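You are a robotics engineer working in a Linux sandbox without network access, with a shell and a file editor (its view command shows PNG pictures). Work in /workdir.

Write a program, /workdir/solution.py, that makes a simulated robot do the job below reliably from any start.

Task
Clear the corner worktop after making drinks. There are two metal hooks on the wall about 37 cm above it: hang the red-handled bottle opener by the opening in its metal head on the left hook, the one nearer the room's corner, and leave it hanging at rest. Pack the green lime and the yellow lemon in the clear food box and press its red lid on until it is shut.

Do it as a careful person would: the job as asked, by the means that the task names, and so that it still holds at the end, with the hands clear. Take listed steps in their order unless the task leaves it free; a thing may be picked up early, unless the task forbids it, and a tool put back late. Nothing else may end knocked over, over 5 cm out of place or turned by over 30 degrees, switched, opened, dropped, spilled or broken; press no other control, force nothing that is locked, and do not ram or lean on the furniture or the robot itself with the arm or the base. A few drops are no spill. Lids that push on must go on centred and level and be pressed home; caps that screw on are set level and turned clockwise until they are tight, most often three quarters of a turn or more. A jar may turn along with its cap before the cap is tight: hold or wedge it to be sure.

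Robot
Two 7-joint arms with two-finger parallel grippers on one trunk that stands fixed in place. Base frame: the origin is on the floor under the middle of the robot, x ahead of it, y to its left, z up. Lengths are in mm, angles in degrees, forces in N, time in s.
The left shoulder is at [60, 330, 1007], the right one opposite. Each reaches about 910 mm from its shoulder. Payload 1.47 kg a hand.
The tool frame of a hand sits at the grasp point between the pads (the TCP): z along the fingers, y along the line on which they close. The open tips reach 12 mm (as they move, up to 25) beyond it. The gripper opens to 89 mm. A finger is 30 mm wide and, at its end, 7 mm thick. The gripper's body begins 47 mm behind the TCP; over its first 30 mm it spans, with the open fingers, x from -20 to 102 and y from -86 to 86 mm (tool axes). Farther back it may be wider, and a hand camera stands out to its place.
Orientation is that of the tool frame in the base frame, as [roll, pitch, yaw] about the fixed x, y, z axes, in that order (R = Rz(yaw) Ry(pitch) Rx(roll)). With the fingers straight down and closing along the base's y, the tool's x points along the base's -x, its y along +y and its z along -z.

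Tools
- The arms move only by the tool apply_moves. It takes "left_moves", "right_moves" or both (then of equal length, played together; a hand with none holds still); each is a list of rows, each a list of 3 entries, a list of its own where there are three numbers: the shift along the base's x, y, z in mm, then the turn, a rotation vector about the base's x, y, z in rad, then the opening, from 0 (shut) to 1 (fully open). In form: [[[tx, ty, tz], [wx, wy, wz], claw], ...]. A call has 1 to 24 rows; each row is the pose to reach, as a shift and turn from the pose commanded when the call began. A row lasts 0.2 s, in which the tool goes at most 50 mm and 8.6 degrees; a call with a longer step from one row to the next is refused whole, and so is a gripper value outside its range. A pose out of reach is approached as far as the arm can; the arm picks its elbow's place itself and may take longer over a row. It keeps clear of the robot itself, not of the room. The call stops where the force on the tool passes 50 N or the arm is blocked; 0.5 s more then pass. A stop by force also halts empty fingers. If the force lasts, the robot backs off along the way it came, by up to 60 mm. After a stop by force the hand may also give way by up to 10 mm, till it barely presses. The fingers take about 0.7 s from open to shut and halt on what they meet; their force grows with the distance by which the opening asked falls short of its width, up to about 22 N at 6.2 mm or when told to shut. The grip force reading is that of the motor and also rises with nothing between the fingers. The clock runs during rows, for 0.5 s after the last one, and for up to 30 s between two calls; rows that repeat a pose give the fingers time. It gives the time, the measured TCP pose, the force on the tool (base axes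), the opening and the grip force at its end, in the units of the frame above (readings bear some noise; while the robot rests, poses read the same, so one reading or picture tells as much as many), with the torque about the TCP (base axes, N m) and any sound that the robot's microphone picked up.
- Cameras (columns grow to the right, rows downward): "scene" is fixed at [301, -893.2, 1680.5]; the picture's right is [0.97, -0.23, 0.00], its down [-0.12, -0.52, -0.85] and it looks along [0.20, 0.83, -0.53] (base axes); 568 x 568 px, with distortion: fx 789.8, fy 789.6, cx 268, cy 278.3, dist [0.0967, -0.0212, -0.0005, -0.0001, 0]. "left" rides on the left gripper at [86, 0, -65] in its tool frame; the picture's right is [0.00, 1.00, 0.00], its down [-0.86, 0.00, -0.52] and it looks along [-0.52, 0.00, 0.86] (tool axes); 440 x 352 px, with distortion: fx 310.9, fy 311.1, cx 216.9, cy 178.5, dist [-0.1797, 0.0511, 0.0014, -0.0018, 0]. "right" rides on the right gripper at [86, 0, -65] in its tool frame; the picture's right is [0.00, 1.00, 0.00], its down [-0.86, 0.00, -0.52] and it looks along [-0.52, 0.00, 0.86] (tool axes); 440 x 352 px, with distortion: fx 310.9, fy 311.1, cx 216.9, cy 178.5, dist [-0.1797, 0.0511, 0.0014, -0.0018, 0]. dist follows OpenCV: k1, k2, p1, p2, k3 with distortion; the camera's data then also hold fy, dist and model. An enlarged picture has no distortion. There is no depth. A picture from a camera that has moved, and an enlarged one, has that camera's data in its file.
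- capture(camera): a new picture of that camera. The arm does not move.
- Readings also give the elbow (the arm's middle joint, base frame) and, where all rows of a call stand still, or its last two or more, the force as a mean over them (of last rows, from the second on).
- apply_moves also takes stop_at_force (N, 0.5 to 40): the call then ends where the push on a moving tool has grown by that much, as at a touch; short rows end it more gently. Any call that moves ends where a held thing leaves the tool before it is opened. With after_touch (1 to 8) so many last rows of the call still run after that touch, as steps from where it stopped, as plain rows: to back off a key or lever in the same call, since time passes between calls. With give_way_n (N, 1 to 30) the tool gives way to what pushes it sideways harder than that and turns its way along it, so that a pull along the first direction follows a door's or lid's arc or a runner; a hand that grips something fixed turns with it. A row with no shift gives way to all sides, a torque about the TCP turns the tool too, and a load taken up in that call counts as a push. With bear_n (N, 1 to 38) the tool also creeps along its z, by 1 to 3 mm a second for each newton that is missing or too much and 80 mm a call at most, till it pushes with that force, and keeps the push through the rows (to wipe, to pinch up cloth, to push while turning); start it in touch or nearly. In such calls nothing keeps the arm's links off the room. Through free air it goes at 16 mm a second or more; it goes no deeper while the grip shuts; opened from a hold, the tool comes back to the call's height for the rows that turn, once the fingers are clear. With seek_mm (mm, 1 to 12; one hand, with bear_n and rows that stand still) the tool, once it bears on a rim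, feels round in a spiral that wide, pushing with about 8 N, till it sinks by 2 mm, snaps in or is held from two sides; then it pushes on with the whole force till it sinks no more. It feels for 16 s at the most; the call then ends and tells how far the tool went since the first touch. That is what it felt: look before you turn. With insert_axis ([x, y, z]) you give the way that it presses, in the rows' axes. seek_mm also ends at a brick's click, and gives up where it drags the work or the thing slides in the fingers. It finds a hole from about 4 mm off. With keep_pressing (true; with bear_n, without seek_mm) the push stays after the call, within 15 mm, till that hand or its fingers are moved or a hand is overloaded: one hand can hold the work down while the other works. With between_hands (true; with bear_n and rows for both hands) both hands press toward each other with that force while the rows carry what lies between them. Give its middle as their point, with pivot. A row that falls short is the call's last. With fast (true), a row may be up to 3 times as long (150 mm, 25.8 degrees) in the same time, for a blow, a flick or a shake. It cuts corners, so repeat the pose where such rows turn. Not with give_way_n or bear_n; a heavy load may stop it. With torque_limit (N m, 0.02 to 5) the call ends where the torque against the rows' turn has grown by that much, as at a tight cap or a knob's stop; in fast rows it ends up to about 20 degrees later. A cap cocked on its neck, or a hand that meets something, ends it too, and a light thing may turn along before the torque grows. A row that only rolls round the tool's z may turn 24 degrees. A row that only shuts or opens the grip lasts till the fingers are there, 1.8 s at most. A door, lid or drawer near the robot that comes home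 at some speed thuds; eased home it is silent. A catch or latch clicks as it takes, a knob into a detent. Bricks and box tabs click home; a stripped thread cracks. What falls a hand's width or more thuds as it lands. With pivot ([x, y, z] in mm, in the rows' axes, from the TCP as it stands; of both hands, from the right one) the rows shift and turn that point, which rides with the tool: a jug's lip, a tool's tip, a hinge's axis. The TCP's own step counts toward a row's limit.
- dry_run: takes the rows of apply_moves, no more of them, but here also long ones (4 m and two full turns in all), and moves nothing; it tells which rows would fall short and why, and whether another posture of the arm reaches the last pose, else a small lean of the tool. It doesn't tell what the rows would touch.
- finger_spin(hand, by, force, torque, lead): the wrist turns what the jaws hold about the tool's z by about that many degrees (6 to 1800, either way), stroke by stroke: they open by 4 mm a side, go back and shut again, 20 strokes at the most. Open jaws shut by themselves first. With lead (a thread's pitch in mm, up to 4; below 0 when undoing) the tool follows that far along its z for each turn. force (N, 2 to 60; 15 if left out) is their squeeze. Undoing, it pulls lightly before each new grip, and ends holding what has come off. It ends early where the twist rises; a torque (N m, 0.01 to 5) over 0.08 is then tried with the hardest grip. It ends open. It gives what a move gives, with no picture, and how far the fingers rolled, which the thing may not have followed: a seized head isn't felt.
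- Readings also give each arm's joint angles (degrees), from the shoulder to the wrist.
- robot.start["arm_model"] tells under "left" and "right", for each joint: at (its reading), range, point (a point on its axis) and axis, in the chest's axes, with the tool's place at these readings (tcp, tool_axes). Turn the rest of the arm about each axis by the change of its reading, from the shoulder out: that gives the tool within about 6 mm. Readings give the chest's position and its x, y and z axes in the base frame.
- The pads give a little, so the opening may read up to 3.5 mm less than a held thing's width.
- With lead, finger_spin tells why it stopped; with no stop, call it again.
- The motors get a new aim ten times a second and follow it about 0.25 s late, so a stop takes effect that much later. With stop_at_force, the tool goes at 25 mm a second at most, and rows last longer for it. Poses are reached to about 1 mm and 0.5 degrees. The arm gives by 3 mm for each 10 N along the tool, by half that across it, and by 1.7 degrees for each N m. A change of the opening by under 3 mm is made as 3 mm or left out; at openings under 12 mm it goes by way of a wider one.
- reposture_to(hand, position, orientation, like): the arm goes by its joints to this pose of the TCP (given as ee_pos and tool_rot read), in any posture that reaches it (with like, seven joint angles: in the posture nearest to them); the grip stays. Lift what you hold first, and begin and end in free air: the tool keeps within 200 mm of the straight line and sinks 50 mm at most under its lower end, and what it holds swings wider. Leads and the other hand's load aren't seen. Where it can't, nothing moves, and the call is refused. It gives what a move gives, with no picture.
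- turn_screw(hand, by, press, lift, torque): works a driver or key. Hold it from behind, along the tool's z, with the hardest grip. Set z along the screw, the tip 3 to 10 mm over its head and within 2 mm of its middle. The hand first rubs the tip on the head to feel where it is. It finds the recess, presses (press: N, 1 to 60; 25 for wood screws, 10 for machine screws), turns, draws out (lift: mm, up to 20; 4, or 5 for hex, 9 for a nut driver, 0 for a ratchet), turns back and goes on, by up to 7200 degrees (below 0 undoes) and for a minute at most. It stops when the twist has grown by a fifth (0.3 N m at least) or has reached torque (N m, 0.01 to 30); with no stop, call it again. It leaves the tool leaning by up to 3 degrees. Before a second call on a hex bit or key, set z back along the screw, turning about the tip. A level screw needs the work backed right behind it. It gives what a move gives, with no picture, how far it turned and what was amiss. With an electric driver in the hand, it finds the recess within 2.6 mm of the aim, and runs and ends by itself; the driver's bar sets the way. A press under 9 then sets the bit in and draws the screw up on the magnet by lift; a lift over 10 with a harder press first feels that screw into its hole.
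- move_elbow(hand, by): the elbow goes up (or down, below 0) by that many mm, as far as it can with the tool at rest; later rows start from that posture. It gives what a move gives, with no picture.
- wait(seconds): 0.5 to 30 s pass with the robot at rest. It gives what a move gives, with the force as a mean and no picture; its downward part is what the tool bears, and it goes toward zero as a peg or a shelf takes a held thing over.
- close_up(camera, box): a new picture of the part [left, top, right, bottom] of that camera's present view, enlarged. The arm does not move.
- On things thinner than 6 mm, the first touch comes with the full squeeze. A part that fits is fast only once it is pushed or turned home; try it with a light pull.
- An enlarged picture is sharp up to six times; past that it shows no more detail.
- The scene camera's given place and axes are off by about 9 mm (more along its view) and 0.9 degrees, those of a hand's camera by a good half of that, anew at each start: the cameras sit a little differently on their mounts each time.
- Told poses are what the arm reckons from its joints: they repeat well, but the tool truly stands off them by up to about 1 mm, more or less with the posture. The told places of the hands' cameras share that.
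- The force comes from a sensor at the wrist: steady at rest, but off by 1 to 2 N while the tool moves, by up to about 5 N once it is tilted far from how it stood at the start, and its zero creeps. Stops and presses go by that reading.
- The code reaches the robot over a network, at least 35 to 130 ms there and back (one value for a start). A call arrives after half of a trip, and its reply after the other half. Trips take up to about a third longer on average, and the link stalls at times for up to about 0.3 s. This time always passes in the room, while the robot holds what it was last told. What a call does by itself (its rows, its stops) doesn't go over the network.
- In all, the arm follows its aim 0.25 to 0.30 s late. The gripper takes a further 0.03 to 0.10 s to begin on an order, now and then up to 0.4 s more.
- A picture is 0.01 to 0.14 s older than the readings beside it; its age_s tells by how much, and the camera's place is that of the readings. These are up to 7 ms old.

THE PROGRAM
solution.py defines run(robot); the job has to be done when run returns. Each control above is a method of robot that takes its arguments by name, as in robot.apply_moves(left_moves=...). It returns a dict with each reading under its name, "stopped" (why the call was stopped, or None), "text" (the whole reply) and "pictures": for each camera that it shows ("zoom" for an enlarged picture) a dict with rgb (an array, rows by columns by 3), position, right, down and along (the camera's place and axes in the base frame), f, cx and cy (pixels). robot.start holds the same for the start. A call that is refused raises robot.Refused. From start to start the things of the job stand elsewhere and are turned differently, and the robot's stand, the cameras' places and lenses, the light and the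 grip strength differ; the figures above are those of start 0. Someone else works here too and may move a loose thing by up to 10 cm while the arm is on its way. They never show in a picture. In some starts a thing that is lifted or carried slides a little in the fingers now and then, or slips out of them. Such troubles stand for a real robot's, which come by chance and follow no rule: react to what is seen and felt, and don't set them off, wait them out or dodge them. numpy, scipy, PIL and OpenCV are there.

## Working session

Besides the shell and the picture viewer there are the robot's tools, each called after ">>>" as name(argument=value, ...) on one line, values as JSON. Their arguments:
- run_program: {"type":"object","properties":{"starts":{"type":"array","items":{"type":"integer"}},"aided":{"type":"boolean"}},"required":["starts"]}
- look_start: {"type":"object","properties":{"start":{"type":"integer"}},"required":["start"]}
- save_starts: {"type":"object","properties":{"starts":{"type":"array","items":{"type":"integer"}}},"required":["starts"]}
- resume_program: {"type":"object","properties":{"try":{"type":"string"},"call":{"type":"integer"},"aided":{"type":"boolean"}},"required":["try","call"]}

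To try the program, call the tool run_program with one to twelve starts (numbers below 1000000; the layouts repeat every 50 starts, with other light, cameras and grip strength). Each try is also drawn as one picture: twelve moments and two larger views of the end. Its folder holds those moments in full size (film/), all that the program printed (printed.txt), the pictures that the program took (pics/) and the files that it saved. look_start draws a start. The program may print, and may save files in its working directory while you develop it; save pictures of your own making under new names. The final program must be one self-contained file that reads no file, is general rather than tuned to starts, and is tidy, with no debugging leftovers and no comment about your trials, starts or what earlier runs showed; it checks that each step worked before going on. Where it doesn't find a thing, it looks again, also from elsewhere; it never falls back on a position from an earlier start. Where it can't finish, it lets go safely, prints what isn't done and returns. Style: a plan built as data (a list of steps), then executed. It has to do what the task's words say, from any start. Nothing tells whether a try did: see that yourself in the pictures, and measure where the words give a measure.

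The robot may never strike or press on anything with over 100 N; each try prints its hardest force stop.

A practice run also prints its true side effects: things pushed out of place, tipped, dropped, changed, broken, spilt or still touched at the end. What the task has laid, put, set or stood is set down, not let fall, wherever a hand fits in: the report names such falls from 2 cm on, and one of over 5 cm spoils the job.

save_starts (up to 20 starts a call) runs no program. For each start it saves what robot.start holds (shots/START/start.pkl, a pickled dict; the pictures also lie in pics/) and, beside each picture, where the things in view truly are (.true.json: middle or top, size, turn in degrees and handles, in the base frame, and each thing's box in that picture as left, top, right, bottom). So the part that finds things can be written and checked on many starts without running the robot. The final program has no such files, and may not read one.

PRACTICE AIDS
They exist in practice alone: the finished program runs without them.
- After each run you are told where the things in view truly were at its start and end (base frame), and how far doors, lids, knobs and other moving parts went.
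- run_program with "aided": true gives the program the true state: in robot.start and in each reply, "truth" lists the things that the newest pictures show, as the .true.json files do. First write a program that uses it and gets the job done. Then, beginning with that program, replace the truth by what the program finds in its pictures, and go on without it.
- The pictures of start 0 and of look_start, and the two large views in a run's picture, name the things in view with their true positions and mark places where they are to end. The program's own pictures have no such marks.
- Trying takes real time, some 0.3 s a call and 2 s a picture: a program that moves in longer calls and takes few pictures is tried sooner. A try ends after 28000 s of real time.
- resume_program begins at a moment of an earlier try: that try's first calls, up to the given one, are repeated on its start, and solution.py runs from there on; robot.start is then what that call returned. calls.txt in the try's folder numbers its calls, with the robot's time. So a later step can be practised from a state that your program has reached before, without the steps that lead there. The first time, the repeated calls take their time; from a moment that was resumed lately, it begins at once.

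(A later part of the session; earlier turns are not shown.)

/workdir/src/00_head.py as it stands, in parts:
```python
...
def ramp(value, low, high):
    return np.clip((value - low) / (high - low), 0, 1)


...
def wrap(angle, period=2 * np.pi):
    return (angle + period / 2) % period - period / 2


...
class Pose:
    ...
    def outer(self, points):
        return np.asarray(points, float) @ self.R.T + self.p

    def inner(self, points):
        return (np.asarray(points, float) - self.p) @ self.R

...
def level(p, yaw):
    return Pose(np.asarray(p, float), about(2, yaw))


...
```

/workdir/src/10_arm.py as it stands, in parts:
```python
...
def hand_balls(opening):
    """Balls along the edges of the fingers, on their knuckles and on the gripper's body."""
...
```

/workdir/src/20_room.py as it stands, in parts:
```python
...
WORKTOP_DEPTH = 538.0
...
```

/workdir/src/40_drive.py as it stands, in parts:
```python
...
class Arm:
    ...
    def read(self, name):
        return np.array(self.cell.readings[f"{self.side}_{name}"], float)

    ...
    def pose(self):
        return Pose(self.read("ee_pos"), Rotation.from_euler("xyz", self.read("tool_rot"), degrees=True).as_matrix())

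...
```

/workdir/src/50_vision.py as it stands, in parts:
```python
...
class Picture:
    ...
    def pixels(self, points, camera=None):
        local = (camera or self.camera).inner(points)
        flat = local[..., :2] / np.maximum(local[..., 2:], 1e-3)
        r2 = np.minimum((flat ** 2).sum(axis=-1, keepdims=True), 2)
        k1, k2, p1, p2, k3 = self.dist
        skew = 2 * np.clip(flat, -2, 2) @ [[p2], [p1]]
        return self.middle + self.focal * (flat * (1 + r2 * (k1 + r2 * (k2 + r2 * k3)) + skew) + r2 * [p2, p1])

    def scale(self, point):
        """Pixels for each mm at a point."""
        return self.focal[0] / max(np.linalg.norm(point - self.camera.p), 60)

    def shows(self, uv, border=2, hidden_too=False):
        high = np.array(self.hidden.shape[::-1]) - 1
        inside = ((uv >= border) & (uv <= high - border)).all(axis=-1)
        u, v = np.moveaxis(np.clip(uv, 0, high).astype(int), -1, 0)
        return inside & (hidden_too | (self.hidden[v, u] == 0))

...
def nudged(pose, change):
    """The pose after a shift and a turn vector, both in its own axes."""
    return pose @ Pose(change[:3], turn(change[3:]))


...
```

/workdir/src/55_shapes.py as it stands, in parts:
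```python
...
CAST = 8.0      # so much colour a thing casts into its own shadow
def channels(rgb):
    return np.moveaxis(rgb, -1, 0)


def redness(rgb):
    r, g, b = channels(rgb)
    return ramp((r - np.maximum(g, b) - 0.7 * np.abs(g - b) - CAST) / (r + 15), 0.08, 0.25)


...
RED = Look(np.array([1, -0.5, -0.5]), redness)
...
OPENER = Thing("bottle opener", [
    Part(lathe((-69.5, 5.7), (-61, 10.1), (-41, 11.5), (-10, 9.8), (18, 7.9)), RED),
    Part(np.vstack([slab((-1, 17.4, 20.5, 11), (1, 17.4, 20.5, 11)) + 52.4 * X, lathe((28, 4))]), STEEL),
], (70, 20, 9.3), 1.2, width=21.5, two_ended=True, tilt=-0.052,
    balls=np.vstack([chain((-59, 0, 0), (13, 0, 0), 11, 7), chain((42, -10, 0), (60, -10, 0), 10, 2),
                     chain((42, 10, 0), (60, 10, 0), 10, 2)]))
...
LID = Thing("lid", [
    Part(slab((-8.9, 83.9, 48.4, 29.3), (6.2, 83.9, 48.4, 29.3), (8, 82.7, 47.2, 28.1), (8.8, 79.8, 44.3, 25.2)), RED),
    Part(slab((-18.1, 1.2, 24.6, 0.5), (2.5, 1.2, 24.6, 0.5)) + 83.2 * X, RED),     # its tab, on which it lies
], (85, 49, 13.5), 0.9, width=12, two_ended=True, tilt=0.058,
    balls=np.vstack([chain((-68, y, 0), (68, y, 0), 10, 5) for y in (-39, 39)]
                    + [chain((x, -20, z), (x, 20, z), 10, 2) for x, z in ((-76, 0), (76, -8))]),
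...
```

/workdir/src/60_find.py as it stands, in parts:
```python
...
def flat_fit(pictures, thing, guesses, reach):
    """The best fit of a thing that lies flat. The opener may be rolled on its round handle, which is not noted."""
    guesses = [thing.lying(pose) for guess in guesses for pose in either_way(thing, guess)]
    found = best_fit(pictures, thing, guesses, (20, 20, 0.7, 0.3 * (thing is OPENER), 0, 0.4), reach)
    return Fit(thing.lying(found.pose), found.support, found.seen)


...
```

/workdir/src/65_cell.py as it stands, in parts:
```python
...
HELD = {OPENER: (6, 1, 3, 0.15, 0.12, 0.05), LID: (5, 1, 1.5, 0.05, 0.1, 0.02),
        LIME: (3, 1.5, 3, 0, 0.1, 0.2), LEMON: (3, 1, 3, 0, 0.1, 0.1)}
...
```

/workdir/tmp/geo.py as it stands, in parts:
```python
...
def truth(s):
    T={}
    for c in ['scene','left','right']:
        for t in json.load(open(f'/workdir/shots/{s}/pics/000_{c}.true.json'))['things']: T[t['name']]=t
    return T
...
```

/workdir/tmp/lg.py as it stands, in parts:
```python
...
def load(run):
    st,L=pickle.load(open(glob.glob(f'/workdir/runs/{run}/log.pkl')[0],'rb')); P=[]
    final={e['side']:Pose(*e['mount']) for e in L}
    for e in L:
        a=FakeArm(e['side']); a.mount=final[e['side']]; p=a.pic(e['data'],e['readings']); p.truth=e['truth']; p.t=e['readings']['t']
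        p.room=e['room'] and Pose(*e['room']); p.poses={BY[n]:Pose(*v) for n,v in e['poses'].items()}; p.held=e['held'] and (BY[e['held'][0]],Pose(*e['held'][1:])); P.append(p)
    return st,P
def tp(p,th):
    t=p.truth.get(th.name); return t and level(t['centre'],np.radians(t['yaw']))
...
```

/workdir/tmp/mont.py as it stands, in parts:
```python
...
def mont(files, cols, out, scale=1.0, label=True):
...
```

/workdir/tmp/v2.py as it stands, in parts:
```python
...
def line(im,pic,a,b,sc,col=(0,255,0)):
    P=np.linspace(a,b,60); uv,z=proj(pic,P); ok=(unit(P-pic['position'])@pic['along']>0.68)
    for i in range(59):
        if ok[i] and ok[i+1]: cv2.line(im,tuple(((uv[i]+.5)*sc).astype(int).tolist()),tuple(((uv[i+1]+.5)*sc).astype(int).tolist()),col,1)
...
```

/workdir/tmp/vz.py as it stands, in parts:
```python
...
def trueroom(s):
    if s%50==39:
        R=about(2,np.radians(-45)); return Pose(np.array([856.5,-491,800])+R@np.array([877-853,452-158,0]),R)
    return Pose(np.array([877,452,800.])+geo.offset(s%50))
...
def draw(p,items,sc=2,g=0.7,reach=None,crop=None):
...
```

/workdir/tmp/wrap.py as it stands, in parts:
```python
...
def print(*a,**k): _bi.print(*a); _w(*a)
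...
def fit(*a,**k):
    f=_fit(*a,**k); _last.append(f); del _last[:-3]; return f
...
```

>>> run_program(starts=[0])

```text
start 0: the program ran to its end; ended at 15 s after 13 calls; force stops 0; side effects: none; picture: runs/036_start0/film.png
truly, at the start (base frame, mm): bottle opener middle [489.0, 364.0, 812.0], turned -20.0 degrees; lime middle [480.0, 230.0, 823.0], turned 0.0 degrees; food box middle [533.0, 42.0, 830.0], turned 36.0 degrees; lemon middle [798.0, -46.0, 828.0], turned -97.0 degrees; light switch middle [455.0, 440.0, 1236.0], turned to 6.0 degrees (shut -6.0, open 6.0)
truly, at the end (base frame, mm): bottle opener middle [489.0, 364.0, 812.0], turned -20.0 degrees; lime middle [480.0, 230.0, 823.0], turned 0.0 degrees; food box middle [533.0, 42.0, 830.0], turned 36.0 degrees; lemon middle [798.0, -46.0, 828.0], turned -97.0 degrees; light switch middle [455.0, 440.0, 1236.0], turned to 6.0 degrees (shut -6.0, open 6.0)
truly, parts that move: light switch turns from -6 (shut) to 6 (open) degrees: 6 at the start, 6 to 6 on the way, 6 at the end
END real 16s
```

```bash
cd /workdir/tmp; cat > q6.py <<'E'
from lg import *
H=pickle.load(open('/workdir/runs/036_start0/hand.pkl','rb')); ims=[]
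for z,p,R,w in H:
    cam=Pose(np.array(z['position']),np.column_stack([z[k] for k in('right','down','along')])); tool=Pose(p,R)
    im=np.ascontiguousarray(z['rgb']); im=np.uint8(255*(im/255.)**0.7)
    def px(P):
        l=cam.inner(tool.outer(P)); return np.stack([z['cx']+z['f']*l[...,0]/l[...,2],z['cy']+z['f']*l[...,1]/l[...,2]],-1),z['f']/l[...,2]
    raw=im.copy()
    for b in hand_balls(w):
        uv,s=px(b[:3]); cv2.circle(im,tuple(np.int32(uv)),int(b[3]*s),(255,0,0),1)
    for y in (-86,-64,0,64,86):
        uv,_=px(np.array([[0,y,-170],[0,y,30.]])); cv2.line(im,*[tuple(np.int32(u)) for u in uv],(0,255,0),1)
    for zz in (-47,-77,-150):
        uv,_=px(np.array([[0,-86,zz],[0,86,zz]])); cv2.line(im,*[tuple(np.int32(u)) for u in uv],(0,255,255),1)
    ims.append(im); print(im.shape)
mont(ims,3,'/workdir/tmp/m1.png',1)
E
python q6.py
```

```text
(568, 568, 3)
(568, 568, 3)
(568, 568, 3)
```

View /workdir/tmp/m1.png

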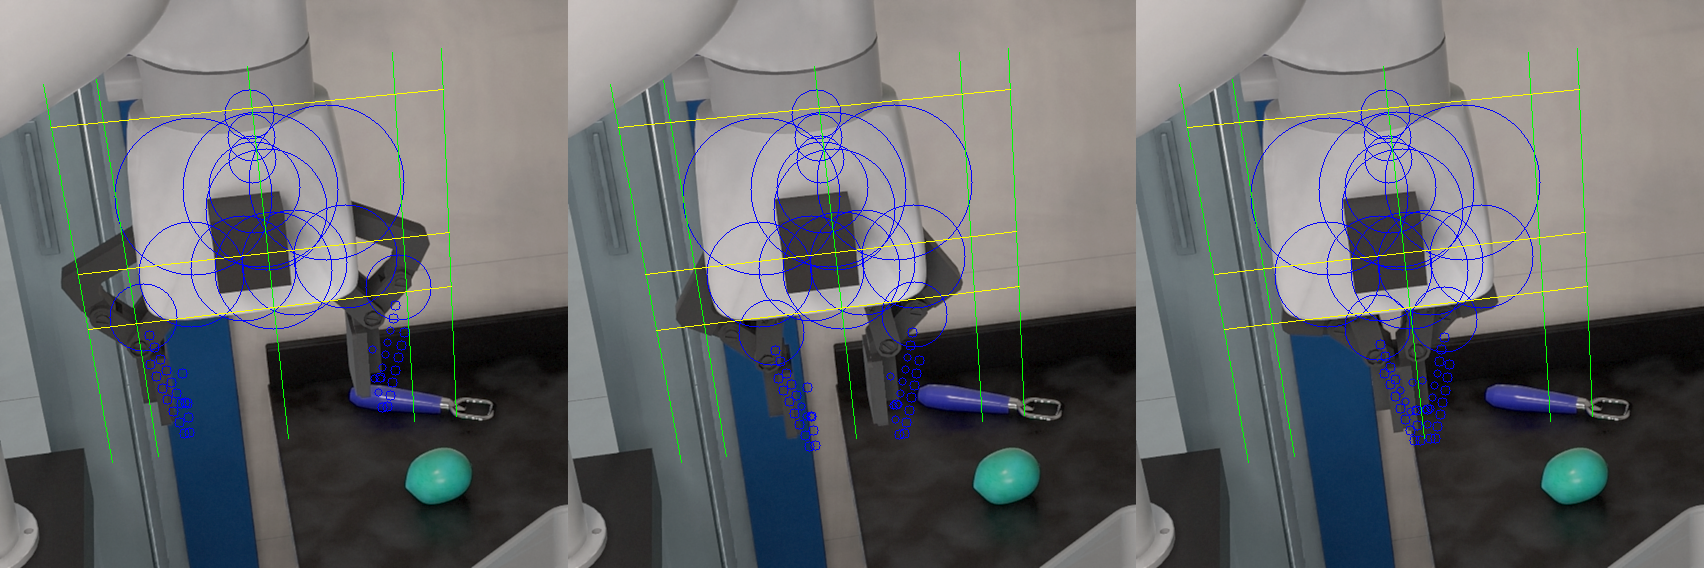

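```bash
cd /workdir; W=150 tmp/d 034_start39 "STEP put the lid on" | grep -v "lime\|lemon" | head -50; echo; W=150 tmp/d 034_start5 | grep -v "seen\|in hand\|feel left" | head -50
```

```text
 342.5 STEP put the lid on (real 365s, call 210)
 342.5 grasp lid ('right', [0.04, -0.04, -1.0], 'k0', 'o40') 0.2s
 352.2 #31 lid seen 0.86/0.94 [410. -452.7 814.1] moved 3 err [-0. -0.7 1.1] 0°
 356.9 #32 lid seen 0.84/0.91 [409.9 -452.9 813.6] moved 1 err [-0.1 -0.9 0.6] 0°
 363.5 feel left 5.1 [0.1 0.7 5.1] [389.7 -487.7 842.8] [0. -0.4 1.3]
 368.6 #33 in hand 0.84 [-13.8 -42. 30.9] [179.1 -1.1 11. ] w 12.0 err [-1.6 0.9 -1.8] 1°
 377.3 #34 in hand 0.65 [-12.4 -42.2 30.8] [-179.5 0.7 -0.3] w 12.0 err [-0.6 -0.5 -0.7] 0°
 377.3 #34 food box seen 0.90/0.68 [600.3 -142.7 829.8] moved 2 err [1.3 0.3 -0.2] -0°
 390.5 feel left 4.9 [0.3 0.1 4.9] [595.3 -183.8 890.9] [0. -0.1 1.1]
 391.5 #35 in hand 0.84 [-13.9 -41.7 31.3] [-179. 1.3 -10.2] w 12.0 err [-2.3 -0.3 -1.7] 1°
 397.6 #36 in hand 0.69 [-12.2 -42.5 30.8] [-178.7 0.2 0.6] w 12.0 err [0.2 -0.5 -1.8] 0°
 397.6 #36 food box seen 0.90/0.65 [602.4 -139.9 829.9] moved 4 err [0.4 0.1 -0.1] -0°
 410.4 feel left 3.8 [0.3 0.3 3.8] [597.6 -180.7 890.3] [-0.5 -0.2 0.8]
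 411.5 #37 in hand 0.84 [-13.9 -42.1 31.4] [-178.3 0.7 -11.7] w 12.0 err [-2. 0.9 -2.9] 1°
 416.9 #38 in hand 0.64 [-12.6 -42.5 31. ] [-177.9 0.4 -0.2] w 12.0 err [0. -0.2 -2. ] 1°
 416.9 #38 food box seen 0.89/0.63 [604.6 -137. 830. ] moved 4 err [1.6 0. -0. ] 1°
 431.0 feel left 3.1 [0.2 0.3 3. ] [599.9 -177.3 890.6] [-0.2 -0.7 0.8]
 432.1 #39 in hand 0.86 [-13.9 -42.3 31.4] [-177.3 0.4 -12.2] w 12.0 err [-1.5 0.9 -3.3] 0°
 438.3 #40 in hand 0.64 [-12.6 -42.7 30.8] [-176.9 0.2 -0.5] w 12.0 err [0.1 0.2 -2.4] 1°
 438.3 #40 food box seen 0.89/0.64 [607.2 -134.1 829.9] moved 4 err [1.2 0.9 -0.1] 0°
 451.6 feel left 2.7 [0.3 0.3 2.7] [602.7 -174.2 890.6] [-0.5 -0.5 0.7]
Setback: the lid does not settle on the box.
 454.0 SET DOWN lid
 466.5 feel left 8.8 [0.8 -0.2 8.8] [469.8 -332.7 844.1] [-0.7 -0.4 0.8]
 467.9 let go lid True w 12.0->28.0 [491.5 -296.5 810.3] in box [-37.8 -195.8 -19.6] [-0.5 -1. 2. ]
 477.8 grasp lid ('right', [0.04, -0.04, -1.0], 'k0', 'o40') 0.2s
 484.4 #42 lid seen 0.83/0.94 [497.9 -291.8 814.2] moved 8 err [0.9 0.2 1.2] 0°
 490.1 #43 lid seen 0.70/0.89 [497. -290.8 813.9] moved 1 err [-0. 1.2 0.9] 1°
 493.4 grasp lid ('right', [-0.04, 0.04, -1.0], 'k0', 'o40') 0.2s
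 506.8 #44 lid seen 0.98/0.94 [495.5 -290.8 813.9] moved 2 err [-1.5 1.2 0.9] 0°
 508.1 grasp lid ('right', [0.04, -0.04, -1.0], 'k0', 'o40') 0.2s
 522.1 #45 lid seen 0.81/0.94 [498. -291.8 814.2] moved 3 err [1. 0.2 1.2] 1°
 527.0 #46 lid seen 0.70/0.90 [495.9 -289.5 813.2] moved 3 err [-1.1 2.5 0.2] 1°
 533.9 feel left 5.6 [0.6 0.3 5.6] [532. -268.9 842.9] [-1. -0.4 1.1]
 538.9 #47 in hand 0.76 [-12.6 42.5 30.1] [179. -0.4 -0.6] w 12.0 err [-1.1 2.6 -1.1] 0°
 549.9 travel right True shunned 0 11s [34. 29. -13. 78. 6. 74. -134.]
 551.0 #48 in hand 0.52 [-10.4 42.3 31. ] [179.9 -0.4 1.7] w 12.0 err [-0.7 -0.1 -1.3] 0°
 551.0 #48 food box seen 1.00/0.62 [608.1 -130.8 829.6] moved 3 err [-0.9 1.2 -0.4] 1°
 563.8 feel left 5.4 [0.4 0.1 5.4] [582.9 -163. 891.2] [-0.3 -0.4 1.2]
 564.9 #49 in hand 0.53 [-9.8 42.3 30.2] [179.2 0. -0.4] w 12.0 err [-0.9 0.5 -1. ] 0°
 566.4 let go lid True w 12.0->24.0 [609.1 -128.5 861. ] in box [-0. 2.6 31.4] [-0.3 -0.3 0.5]
 573.1 STEP press the lid shut (real 650s, call 359)
 578.8 #51 lid seen 0.88/0.79 [609.1 -127.2 860.6] moved 1 err [-0.9 0.8 -0.4] 0°
 586.8 feel left 6.7 [0.5 0.2 6.7] [609.6 -127.7 889.9] [-0.4 -0.3 0.9]
 589.7 ! apply_moves None snap
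 597.9 STEP put the food box back (real 678s, call 371)
 597.9 STEP withdraw the hands (real 678s, call 371)
END real 684s

 117.2 STEP hang the bottle opener (real 103s, call 88)
 117.2 grasp bottle opener None 0.2s
 117.2 grasp bottle opener None 0.2s
 117.2 DRAG bottle opener [-75.6 -48.8 0. ]
 133.6 grasp bottle opener None 0.1s
 133.6 grasp bottle opener None 0.1s
 133.6 DRAG bottle opener [-75.9 -48.4 0. ]
 153.5 bear 5 [793. 229.5 823.4] [2.7 2.3 7. ]
 168.5 grasp bottle opener None 0.1s
 168.5 grasp bottle opener None 0.1s
 168.5 DRAG bottle opener [-76.6 -47.2 0. ]
 194.1 bear 5 [792.4 223.8 823.7] [1.5 0.7 4.6]
 206.9 grasp bottle opener None 0.1s
 206.9 grasp bottle opener None 0.1s
 206.9 DRAG bottle opener [-77.4 -45.9 0. ]
 232.5 bear 5 [789.6 214.9 823.7] [0.6 1.1 4.2]
 245.5 grasp bottle opener None 0.2s
 245.5 grasp bottle opener ('left', [0.4, 0.36, -0.84], 'k-40', 'o76') 0.7s
 245.5 DRAG bottle opener [-78.9 -43.3 0. ]
 272.8 bear 5 [786.9 202.1 823.6] [2.7 2. 6.3]
 302.2 #17 inspect bottle opener 0.86 (array([849.6, 225.2, 809.3]), 'tilt 3', 'err [2.6 0.2 -1.7] 0°')
 302.2 grasp bottle opener None 0.2s
 302.2 grasp bottle opener ('left', [0.4, 0.35, -0.84], 'k-40', 'o76') 0.7s
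 329.9 SET DOWN bottle opener
 346.6 let go bottle opener True w 19.6->35.7 [507.3 29.5 810.2] in box [0.2 0. 1. ]
 350.4 grasp bottle opener ('left', [-0.01, 0.47, -0.88], 'k-40', 'o76') 15.1s
Setback: the left arm finds no free way.
 393.2 SET DOWN bottle opener
 405.8 let go bottle opener True w 22.0->37.1 [506.9 30.1 809.9] in box [0.9 -0.3 2.3]
 409.5 grasp bottle opener ('left', [0.32, 0.34, -0.88], 'k-40', 'o76') 12.2s
 447.6 travel left True shunned 0 5s [45. 17. -21. 68. -19. 62. 42.]
 450.1 travel left True shunned 0 1s [44. 17. -20. 67. -18. 63. 43.]
 450.1 cannot follow left [41. 17. -17. 68. -19. 63. 43.]
 451.5 travel left True shunned 0 1s [34. 16. -7. 67. -23. 64. 45.]
 471.0 let go bottle opener True w 22.4->46.9 [892.5 105.2 1109.8] in box [1.4 -0.9 1. ]
 493.5 STEP pack the lime (real 514s, call 293)
 493.5 DRAG food box [-87.4 21.3 0. ]
 533.2 bear 5 [640.9 23.3 832.1] [4. -1.2 10.6]
 550.1 DRAG food box [-87.3 22. 0. ]
 581.8 bear 5 [545.4 42.3 828.2] [2.6 -0.9 5.2]
 598.0 grasp lime ('left', [0.0, 0.0, -1.0], 'k0', 'o68') 1.7s
 622.8 grasp lime ('left', [0.0, 0.0, -1.0], 'k0', 'o68') 1.2s
 667.9 let go lime True w 44.8->51.1 [556.7 76.7 829.2] in box [33.4 -3.1 -0.1] [0.8 0. 0.8]
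 676.6 STEP pack the lemon (real 708s, call 405)
 676.6 grasp lemon ('right', [0.5, 0.02, -0.87], 'k0', 'o78') 0.4s
 742.5 let go lemon True w 54.2->60.5 [540.9 24.6 842.9] in box [-22.1 -0. 13.2] [-0.5 -0.9 1. ]
 754.9 STEP put the lid on (real 789s, call 452)
 754.9 grasp lid ('right', [0.06, -0.0, -1.0], 'k0', 'o40') 0.2s
 825.7 let go lid True w 11.9->24.1 [551.5 45.5 863.2] in box [0.4 -1.9 33.3] [-0.5 0.2 1.7]
 832.9 STEP press the lid shut (real 892s, call 498)
```

```bash
cd /workdir/tmp; cat > q7.py <<'E'
from lg import *
import json
D=[]
for s in range(50):
    th={}
    for f in glob.glob(f'/workdir/shots/{s}/pics/*.true.json'):
        for t in json.load(open(f))['things']: th[t['name']]=t
    r=trueroom(s); b=th.get('food box')
    if b: l=r.inner(b['centre']); D.append((round(l[0]+WORKTOP_DEPTH),round(l[1]),round(np.degrees(wrap(np.radians(b['yaw'])-r.yaw,np.pi))),s))
print(sorted(D))
H=[]
for f in sorted(glob.glob('/workdir/runs/034*/trace.pkl')):
    T=pickle.load(open(f,'rb'))
    for a,b in zip(T,T[1:]):
        if a[1]==b[1]=='reposture_to' and b[0]==a[0]+1: H.append((np.degrees(np.abs(b[4]-b[3])).max(),b[7]-a[7]))
H=np.array(H)
for lo in range(0,26,3):
    m=(H[:,0]>=lo)&(H[:,0]<lo+3)
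    if m.any(): print(lo,m.sum(),np.percentile(H[m,1],[10,50,90]).round(2).tolist())
E
python q7.py
```

```text
[(56, -410, -88, 24), (66, -346, -88, 16), (67, -386, -72, 3), (71, -383, -79, 35), (73, -371, 48, 21), (77, -397, 56, 17), (83, -396, -74, 26), (89, -229, 22, 39), (96, -435, 4, 7), (97, -439, -7, 18), (102, -399, -60, 30), (109, -368, 28, 4), (111, -402, -6, 1), (114, -387, 76, 11), (115, -402, 81, 25), (115, -366, 32, 20), (116, -367, -14, 31), (119, -376, -42, 19), (122, -471, 2, 48), (124, -406, 44, 9), (135, -370, 2, 12), (137, -361, -7, 22), (144, -376, -30, 29), (149, -441, -4, 41), (150, -376, -61, 44), (158, -387, -45, 14), (167, -428, -24, 15), (167, -423, -62, 6), (169, -217, -90, 43), (174, -300, 41, 37), (175, -307, -42, 40), (189, -404, 82, 28), (193, -413, -1, 8), (194, -410, 36, 0), (197, -422, 30, 10), (199, -369, 5, 38), (203, -389, 22, 45), (216, -299, -72, 34), (217, -369, -87, 33), (221, -288, 1, 32), (224, -400, 67, 46), (226, -387, -5, 42), (232, -396, -69, 27), (234, -331, 82, 23), (287, -312, 29, 13), (316, -431, 13, 49), (326, -399, 78, 5), (332, -338, 18, 2), (337, -468, -2, 36), (369, -385, 48, 47)]
0 3 [0.96, 1.2, 1.52]
3 10 [0.9, 1.1, 1.31]
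6 15 [1.0, 1.1, 1.6]
9 79 [1.0, 1.1, 1.8]
12 196 [1.0, 1.1, 1.3]
15 33 [1.1, 1.2, 1.38]
18 201 [1.2, 1.2, 1.3]
21 154 [1.2, 1.3, 1.4]
24 7 [1.3, 1.3, 1.4]
```

```bash
cd /workdir/tmp; grep "mount" ../runs/034_start39/dev.txt; cat > q8.py <<'E'
from lg import *
st,P=load('034_start39'); ims=[]
for i in (33,34,35,48):
    p=P[i]; th,ih=p.held; t=p.truth['lid']; print(i,t['tilt'],t['foot_top_z'],p.tool.R[:,2].round(3).tolist())
    fs=[fit([p],th.parts,p.tool@ih,HELD[th],r,th.roughness) for r in (4,9,16)]
    for f in fs: print('   %.2f'%f.support,np.degrees(np.arcsin(f.pose.R[2,:2])).round(1),(f.pose.p-t['centre']).round(1))
    f=max(fs,key=lambda f:f.support)
    ims.append(draw(p,[(th.parts,f.pose)],2,0.7))
mont(ims,2,'/workdir/tmp/m1.png',1)
E
python q8.py; grep -n "^LID\b" -A8 ../src/55_shapes.py
```

```text
   mount 0.99 [-1.6 6.1 0.2]
   mount 1.00 [6.2 0.7 -2.7]
33 3 [884.0, 911.0] [0.037, -0.039, -0.999]
   0.84 [-3.9 -0.6] [-1.6  0.9 -1.8]
   0.82 [-3.9 -0.9] [-1.6  0.9 -1.9]
   0.83 [-4.  -0.9] [-1.6  0.9 -1.9]
34 7 [923.0, 962.0] [0.118, -0.04, -0.992]
   0.65 [6.9 1.1] [-0.6 -0.5 -0.7]
   0.65 [6.9 1.1] [-0.6 -0.5 -0.7]
   0.65 [6.9 1.1] [-0.6 -0.5 -0.7]
35 1 [852.0, 871.0] [0.002, -0.009, -1.0]
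   0.77 [1.  0.7] [-0.4 -0.3 -0.8]
   0.84 [-6.2  0.4] [-2.3 -0.3 -1.7]
   0.83 [-6.1  0.3] [-2.3 -0.3 -1.8]
48 1 [932.0, 951.0] [-0.001, -0.023, -1.0]
   0.46 [-0.7  0.3] [-1.   0.1 -0.7]
   0.47 [-0.7  0.3] [-1.1  0.1 -0.6]
   0.52 [-1.6  1.1] [-0.7 -0.1 -1.3]
132:LID = Thing("lid", [
133-    Part(slab((-8.9, 83.9, 48.4, 29.3), (6.2, 83.9, 48.4, 29.3), (8, 82.7, 47.2, 28.1), (8.8, 79.8, 44.3, 25.2)), RED),
134-    Part(slab((-18.1, 1.2, 24.6, 0.5), (2.5, 1.2, 24.6, 0.5)) + 83.2 * X, RED),     # its tab, on which it lies
135-], (85, 49, 13.5), 0.9, width=12, two_ended=True, tilt=0.058,
136-    balls=np.vstack([chain((-68, y, 0), (68, y, 0), 10, 5) for y in (-39, 39)]
137-                    + [chain((x, -20, z), (x, 20, z), 10, 2) for x, z in ((-76, 0), (76, -8))]),
138-    solid=partial(box_distance, low=(-84, -48.5, -9), high=(84, 48.5, 9)))
139-PLATE = Thing("hook", [Part(slab((0, 43.45, 25.8, 0.1), (0.6, 43.45, 25.8, 0.1)), DARK)], (43, 26, 0), 0.4)
140-THINGS = (BOX, LID, OPENER, LIME, LEMON)
```

View /workdir/tmp/m1.png

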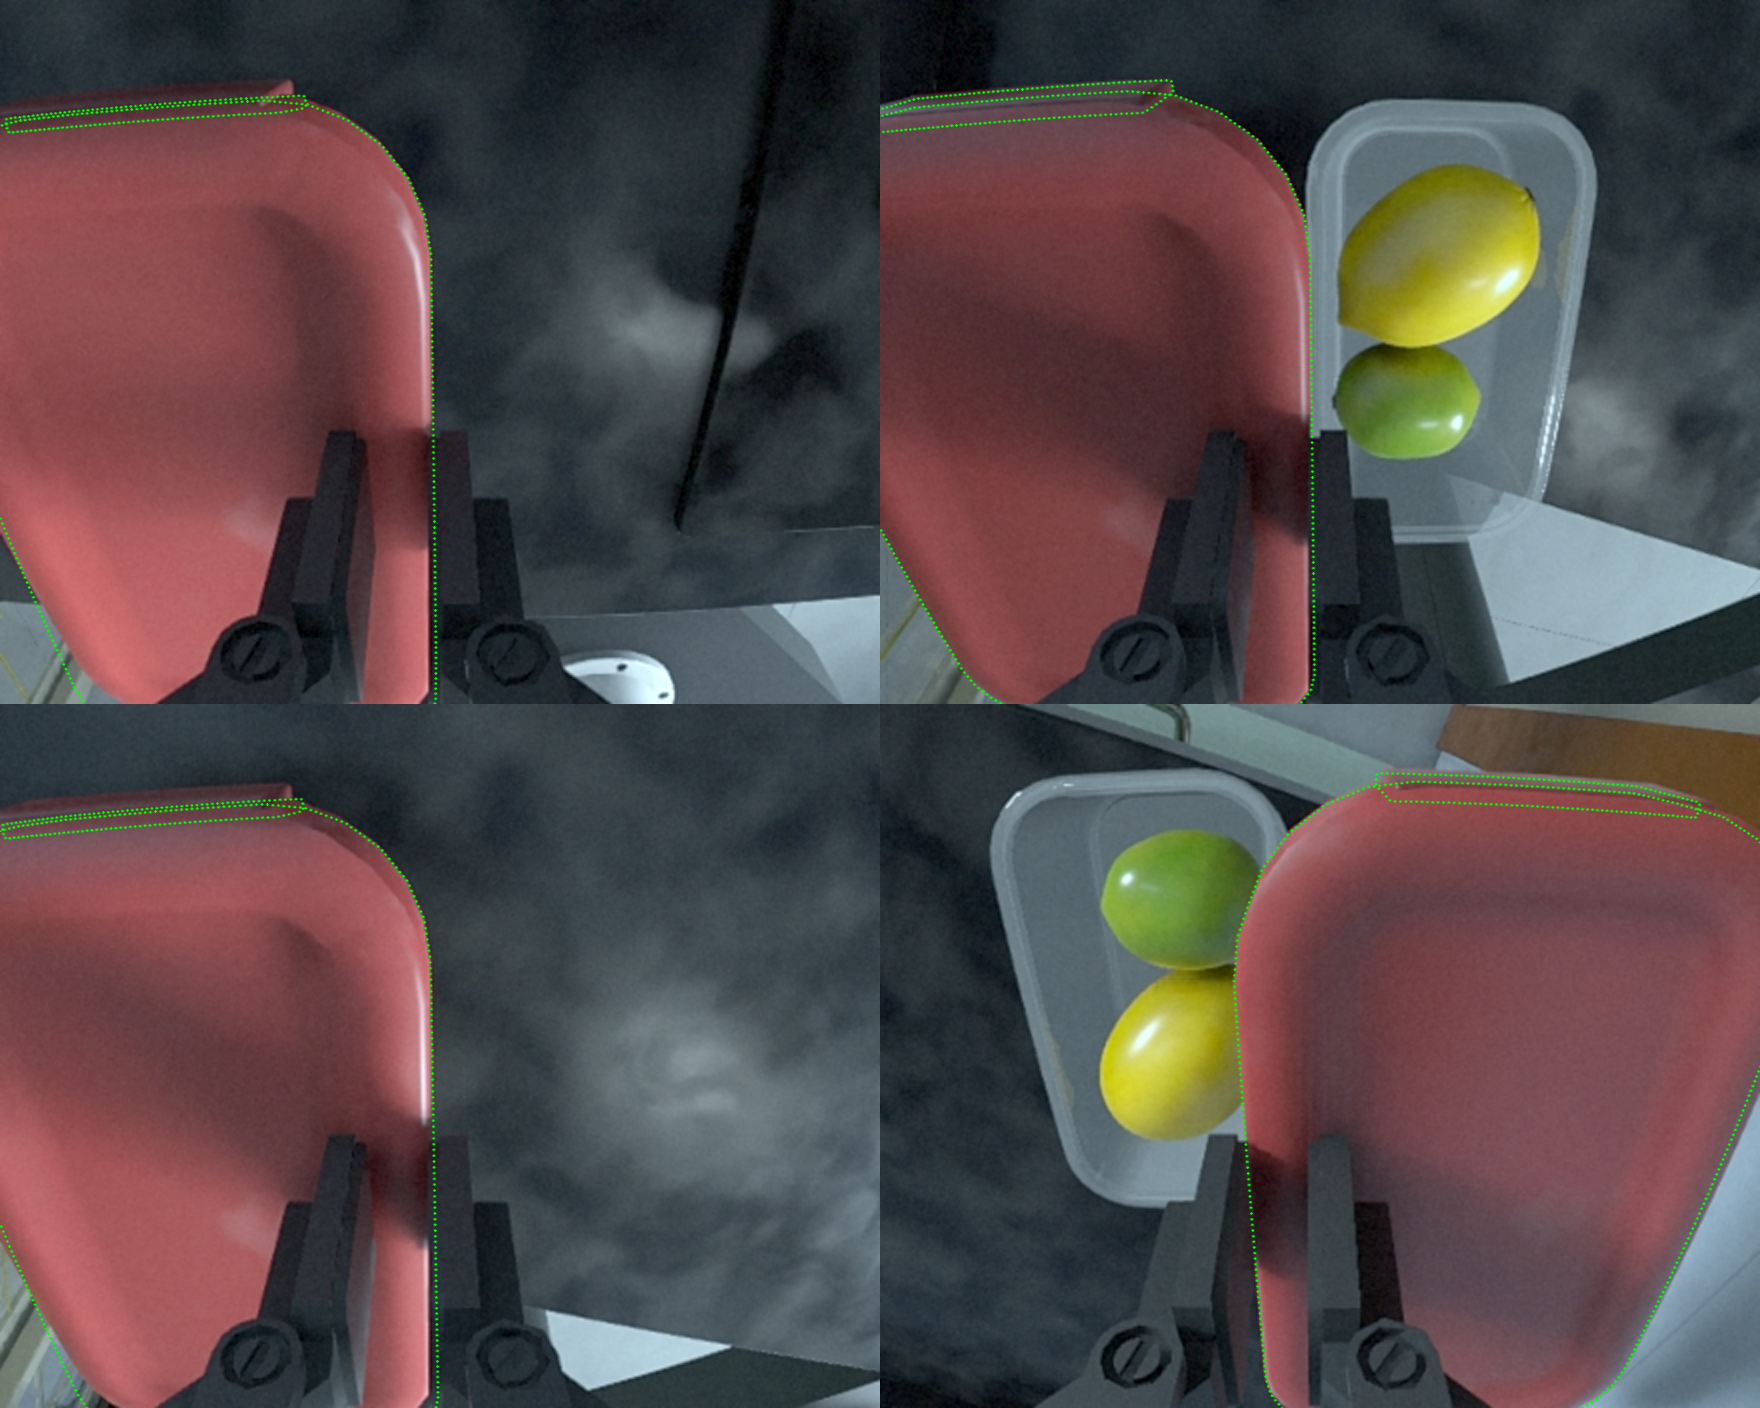

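```bash
cd /workdir/tmp; cat > q9.py <<'E'
from lg import *
st,P=load('034_start39')
np.set_printoptions(precision=1,linewidth=200)
for i,u,v0 in ((33,80,36),(35,80,36),(34,80,36),(48,330,28)):
    p=P[i]; c=p.rgb[v0:v0+26,u]
    print(i); print(' r',c[:,0].round().astype(int).tolist()); print(' g',c[:,1].round().astype(int).tolist()); print(' b',c[:,2].round().astype(int).tolist()); print(' t',(10*redness(c)).round().astype(int).tolist())
E
python q9.py; cat ev2.py
```

```text
33
 r [12, 13, 13, 13, 13, 16, 21, 26, 29, 30, 30, 33, 36, 39, 39, 37, 40, 46, 50, 54, 57, 61, 64, 70, 74, 78]
 g [18, 19, 19, 19, 19, 19, 19, 18, 17, 15, 15, 18, 21, 24, 24, 20, 20, 23, 25, 26, 27, 29, 30, 33, 35, 37]
 b [22, 22, 23, 23, 23, 23, 23, 21, 20, 19, 19, 22, 26, 29, 29, 25, 24, 27, 29, 30, 31, 34, 36, 38, 39, 40]
 t [0, 0, 0, 0, 0, 0, 0, 0, 0, 0, 0, 0, 0, 0, 0, 0, 1, 3, 5, 6, 7, 7, 8, 9, 10, 10]
35
 r [21, 21, 20, 20, 19, 21, 26, 34, 40, 42, 43, 46, 49, 53, 56, 57, 61, 67, 69, 70, 70, 71, 74, 76, 79, 82]
 g [28, 27, 26, 26, 24, 22, 22, 23, 24, 23, 23, 26, 30, 34, 34, 31, 31, 33, 33, 35, 35, 36, 40, 43, 46, 48]
 b [33, 33, 32, 31, 30, 28, 26, 27, 27, 27, 27, 30, 34, 38, 39, 36, 36, 38, 39, 39, 40, 43, 47, 50, 52, 55]
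 t [0, 0, 0, 0, 0, 0, 0, 0, 0, 1, 1, 0, 0, 0, 1, 3, 6, 8, 9, 9, 7, 6, 5, 4, 4, 4]
34
 r [13, 12, 12, 12, 13, 15, 23, 37, 45, 47, 47, 49, 51, 53, 53, 47, 50, 59, 64, 65, 65, 65, 66, 68, 69, 71]
 g [20, 19, 19, 18, 17, 18, 21, 29, 32, 32, 33, 37, 41, 45, 44, 35, 34, 40, 42, 42, 40, 38, 38, 40, 41, 42]
 b [25, 25, 25, 24, 23, 23, 25, 32, 35, 36, 38, 42, 47, 52, 51, 42, 41, 46, 49, 49, 47, 46, 45, 47, 48, 48]
 t [0, 0, 0, 0, 0, 0, 0, 0, 0, 0, 0, 0, 0, 0, 0, 0, 0, 0, 0, 0, 0, 0, 1, 1, 1, 2]
48
 r [46, 46, 48, 48, 46, 45, 55, 80, 95, 97, 95, 92, 89, 86, 83, 89, 104, 114, 116, 116, 114, 113, 112, 111, 111, 110]
 g [35, 36, 36, 35, 33, 32, 41, 65, 77, 75, 70, 64, 58, 50, 39, 36, 42, 44, 44, 42, 42, 41, 41, 41, 41, 42]
 b [26, 25, 25, 24, 22, 21, 32, 59, 74, 75, 70, 65, 59, 51, 40, 37, 42, 46, 45, 43, 42, 42, 43, 43, 43, 43]
 t [0, 0, 0, 0, 0, 0, 0, 0, 0, 2, 4, 5, 8, 10, 10, 10, 10, 10, 10, 10, 10, 10, 10, 10, 10, 10]
"""Fit quality on logged pictures, against the truth: ev2.py RUN..."""
from lg import *
def one(run):
    st,P=load(run); out=[]
    for i,p in enumerate(P):
        for th in THINGS:
            t=tp(p,th)
            if not t or (p.held and p.held[0] is th) or t.p[2]>836 or p.truth[th.name]['tilt']>6 and th not in FRUIT: continue
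            if p.scale(t.p)<0.7 or p.shows(p.pixels(t.outer(th.parts[0].cloud))).mean()<0.7: continue
            if th in (BOX,)+FRUIT and tp(p,LID) and tp(p,LID).p[2]>850: continue
            g=level([*t.p[:2],800+th.half[2]+(4 if th in FRUIT and t.p[2]>800+th.half[2]+2.5 else 0)],t.yaw)
            f=flat_fit([p],th,[g],8); out.append((th.name,run,i,f.support,np.linalg.norm((f.pose.p-t.p)[:2])))
    return out
if __name__=='__main__':
    from multiprocessing import Pool
    R=sum(Pool(2).map(one,sys.argv[1:]),[])
    for th in THINGS:
        r=[x for x in R if x[0]==th.name]; s=np.array([x[3] for x in r]); e=np.array([x[4] for x in r])
        print('%-14s n%3d support %s err %s'%(th.name,len(r),100*np.percentile(s,[0,5,25,50]),np.percentile(e,[50,90,100])),[(x[1][4:],x[2]) for x in sorted(r,key=lambda x:x[3])[:3]])
```

```bash
cd /workdir/tmp; cat > ev3.py <<'E'
"""Fit quality of held things against the truth, for variants of the red look"""
from lg import *
import os
def rel(rgb):
    r,g,b=channels(rgb); return 0.5*np.log((r+10)/(g+10))
def rel2(rgb):
    r,g,b=channels(rgb); return 0.6*np.minimum(np.log((r+10)/(g+10)),0.55)
def rel3(rgb):
    r,g,b=channels(rgb); return ramp((r-np.maximum(g,b)-0.7*np.abs(g-b))/(r+15),-0.2,0.3)
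def rel4(rgb):
    r,g,b=channels(rgb); return ramp((r-np.maximum(g,b)-0.7*np.abs(g-b))/(r+15),-0.35,0.35)*0.7
def rel5(rgb):
    r,g,b=channels(rgb); return np.clip((r-g-np.maximum(g-b,0))/(r+15),-0.25,0.3)
V=dict(now=redness,rel=rel,rel2=rel2,rel3=rel3,rel4=rel4,rel5=rel5)
def one(run):
    try: st,P=load(run)
    except Exception: return []
    out=[]; rng=np.random.default_rng(0)
    for i,p in enumerate(P):
        for th in (LID,OPENER):
            t=p.truth.get(th.name)
            if not t: continue
            if p.held and p.held[0] is th:
                for rep in range(2):
                    g=nudged(p.tool@p.held[1],rep*rng.normal(size=6)*np.array(HELD[th])*0.4)
                    for n,f in V.items():
                        RED.tint=f
                        F=max((fit([p],th.parts,g,HELD[th],r,th.roughness) for r in (4,9,16)),key=lambda f:f.support)
                        tilt=np.degrees(np.arccos(min(1,F.pose.R[2,2]))) if th is LID else np.degrees(abs(np.arcsin(F.pose.R[2,0])))
                        out.append(('held '+th.name[:3],n,run,i,F.support,np.linalg.norm(F.pose.p-t['centre']),abs(tilt-t['tilt']) if th is LID else 0))
            else:
                q=tp(p,th)
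                if q.p[2]>820 or t['tilt']>6 or p.scale(q.p)<0.7 or p.shows(p.pixels(q.outer(th.parts[0].cloud))).mean()<0.7: continue
                g=level([*(q.p[:2]+rng.normal(size=2)*2),800+th.half[2]],q.yaw)
                for n,f in V.items():
                    RED.tint=f; F=flat_fit([p],th,[g],8); out.append(('flat '+th.name[:3],n,run,i,F.support,np.linalg.norm((F.pose.p-q.p)[:2]),0))
    return out
if __name__=='__main__':
    from multiprocessing import Pool
    R=sum(Pool(2).map(one,[os.path.basename(r) for r in sorted(glob.glob('/workdir/runs/03[034]*'))],1),[])
    for k in sorted({x[0] for x in R}):
        for n in V:
            r=[x for x in R if x[0]==k and x[1]==n]; s,e,a=np.array([x[4:] for x in r]).T
            print('%-9s %-5s n%3d sup %s err %s tilt %s'%(k,n,len(r),100*np.percentile(s,[0,5,25,50]),np.percentile(e,[50,90,100]),np.percentile(a,[50,90,100])))
E
export OMP_NUM_THREADS=1; nproc; time python ev3.py
```

```text
1
flat bot  now   n 81 sup [25.6 69.6 78.3 86. ] err [1.2 4.1 5.9] tilt [0. 0. 0.]
flat bot  rel   n 81 sup [26.7 69.7 78.5 85.7] err [ 1.2  4.1 63.3] tilt [0. 0. 0.]
flat bot  rel2  n 81 sup [22.7 62.  72.8 82. ] err [ 1.2  4.2 62.3] tilt [0. 0. 0.]
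flat bot  rel3  n 81 sup [24.7 66.3 77.8 85.7] err [1.1 4.1 5.9] tilt [0. 0. 0.]
flat bot  rel4  n 81 sup [23.7 62.8 74.6 84.2] err [ 1.2  4.2 62. ] tilt [0. 0. 0.]
flat bot  rel5  n 81 sup [19.  52.1 63.8 75. ] err [ 1.2  4.3 63.6] tilt [0. 0. 0.]
flat lid  now   n143 sup [45.6 76.2 91.  95.6] err [2.  2.7 3.5] tilt [0. 0. 0.]
flat lid  rel   n143 sup [41.7 74.4 87.8 91.7] err [2.  2.7 3.4] tilt [0. 0. 0.]
flat lid  rel2  n143 sup [30.8 48.6 62.5 76.1] err [2.  2.9 4.6] tilt [0. 0. 0.]
flat lid  rel3  n143 sup [41.6 56.3 74.8 88.9] err [2.  2.9 3.6] tilt [0. 0. 0.]
flat lid  rel4  n143 sup [36.4 50.2 64.2 77.9] err [2.  2.8 3.7] tilt [0. 0. 0.]
flat lid  rel5  n143 sup [29.2 32.1 43.1 49.5] err [2.  2.9 4. ] tilt [0. 0. 0.]
held bot  now   n 86 sup [58.9 69.9 74.4 78.5] err [3.6 6.5 7.8] tilt [0. 0. 0.]
held bot  rel   n 86 sup [65.2 69.5 72.9 76.5] err [3.5 6.4 7.9] tilt [0. 0. 0.]
held bot  rel2  n 86 sup [66.2 70.  74.  77.3] err [3.5 6.3 7.9] tilt [0. 0. 0.]
held bot  rel3  n 86 sup [66.5 70.1 75.5 80.1] err [3.6 6.4 7.9] tilt [0. 0. 0.]
held bot  rel4  n 86 sup [66.5 70.3 75.1 79.3] err [3.5 6.4 7.9] tilt [0. 0. 0.]
held bot  rel5  n 86 sup [65.6 69.2 72.8 76.6] err [3.7 6.4 7.8] tilt [0. 0. 0.]
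held lid  now   n 98 sup [50.5 63.1 76.1 84.8] err [1.7 2.9 4. ] tilt [0.4 1.2 7.8]
held lid  rel   n 98 sup [60.3 67.7 80.3 89. ] err [1.6 2.7 3.1] tilt [0.4 0.9 4.8]
held lid  rel2  n 98 sup [58.7 67.7 79.6 87.4] err [1.5 2.7 3.2] tilt [0.4 0.8 2.8]
held lid  rel3  n 98 sup [62.  68.2 81.6 89.9] err [1.6 2.7 3.1] tilt [0.4 0.8 2.9]
held lid  rel4  n 98 sup [61.4 68.9 80.3 88.2] err [1.6 2.7 3.1] tilt [0.4 0.8 2.7]
held lid  rel5  n 98 sup [60.3 61.3 72.5 80.1] err [1.6 2.7 3.2] tilt [0.4 0.8 2.6]
real	0m54.303s
user	1m40.440s
sys	0m1.315s
```

```bash
cd /workdir/tmp; python - <<'E'
s=open('ev3.py').read()
a=s.index('V=dict'); b=s.index('def one')
s=s[:a]+'''def mk(w,lo,hi,k=1):
    def f(rgb):
        r,g,b=channels(rgb); x=r-np.maximum(g,b)-0.7*np.abs(g-b)
        return k*ramp((x-CAST)/(r+15),0.08,0.25)+w*ramp(x/(r+15),lo,hi)
    return f
V=dict(now=redness,a=mk(.4,-.2,.1),b=mk(.5,-.2,.3,.5),c=mk(.6,-.3,.3,.4),d=mk(.8,-.3,.5,.3),e=mk(.4,-.15,.2,.6))
'''+s[b:]
open('ev3.py','w').write(s)
E
export OMP_NUM_THREADS=1; python ev3.py
```

```text
flat bot  now   n 81 sup [25.6 69.6 78.3 86. ] err [1.2 4.1 5.9] tilt [0. 0. 0.]
flat bot  a     n 81 sup [25.6 69.6 79.7 86.3] err [1.2 4.1 5.9] tilt [0. 0. 0.]
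flat bot  b     n 81 sup [25.6 69.7 79.8 86.2] err [1.2 4.1 5.9] tilt [0. 0. 0.]
flat bot  c     n 81 sup [25.6 69.7 79.7 86.2] err [1.2 4.1 5.9] tilt [0. 0. 0.]
flat bot  d     n 81 sup [25.8 69.6 79.7 86.3] err [1.2 4.1 5.9] tilt [0. 0. 0.]
flat bot  e     n 81 sup [25.8 69.7 79.7 86.2] err [1.2 4.1 5.9] tilt [0. 0. 0.]
flat lid  now   n143 sup [45.6 76.2 91.  95.6] err [2.  2.7 3.5] tilt [0. 0. 0.]
flat lid  a     n143 sup [45.6 77.3 91.5 96.1] err [2.  2.7 3.5] tilt [0. 0. 0.]
flat lid  b     n143 sup [45.6 77.3 91.4 96. ] err [2.  2.7 3.5] tilt [0. 0. 0.]
flat lid  c     n143 sup [45.6 77.3 91.3 96. ] err [2.  2.7 3.5] tilt [0. 0. 0.]
flat lid  d     n143 sup [45.6 77.2 91.3 95.8] err [2.  2.7 3.5] tilt [0. 0. 0.]
flat lid  e     n143 sup [45.6 77.3 91.4 96.1] err [2.  2.7 3.5] tilt [0. 0. 0.]
held bot  now   n 86 sup [58.9 69.9 74.4 78.5] err [3.6 6.5 7.8] tilt [0. 0. 0.]
held bot  a     n 86 sup [66.5 70.  75.7 80. ] err [3.6 6.4 7.9] tilt [0. 0. 0.]
held bot  b     n 86 sup [66.4 70.  75.5 79.9] err [3.6 6.4 7.9] tilt [0. 0. 0.]
held bot  c     n 86 sup [66.5 69.9 75.7 79.7] err [3.6 6.4 7.9] tilt [0. 0. 0.]
held bot  d     n 86 sup [66.5 70.  75.7 79.9] err [3.6 6.4 7.9] tilt [0. 0. 0.]
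held bot  e     n 86 sup [66.7 70.  75.5 80.3] err [3.6 6.4 7.9] tilt [0. 0. 0.]
held lid  now   n 98 sup [50.5 63.1 76.1 84.8] err [1.7 2.9 4. ] tilt [0.4 1.2 7.8]
held lid  a     n 98 sup [62.4 68.7 81.6 89.9] err [1.6 2.7 3.1] tilt [0.4 0.9 2.9]
held lid  b     n 98 sup [62.3 65.4 81.9 89.8] err [1.6 2.8 3.1] tilt [0.4 0.9 2.9]
held lid  c     n 98 sup [62.2 68.3 81.8 89.8] err [1.6 2.7 3.1] tilt [0.4 0.9 2.9]
held lid  d     n 98 sup [62.5 69.1 81.6 89.9] err [1.5 2.7 3.1] tilt [0.4 0.9 2.9]
held lid  e     n 98 sup [62.1 65.5 82.  89.8] err [1.5 2.8 3.1] tilt [0.4 0.9 2.9]
```

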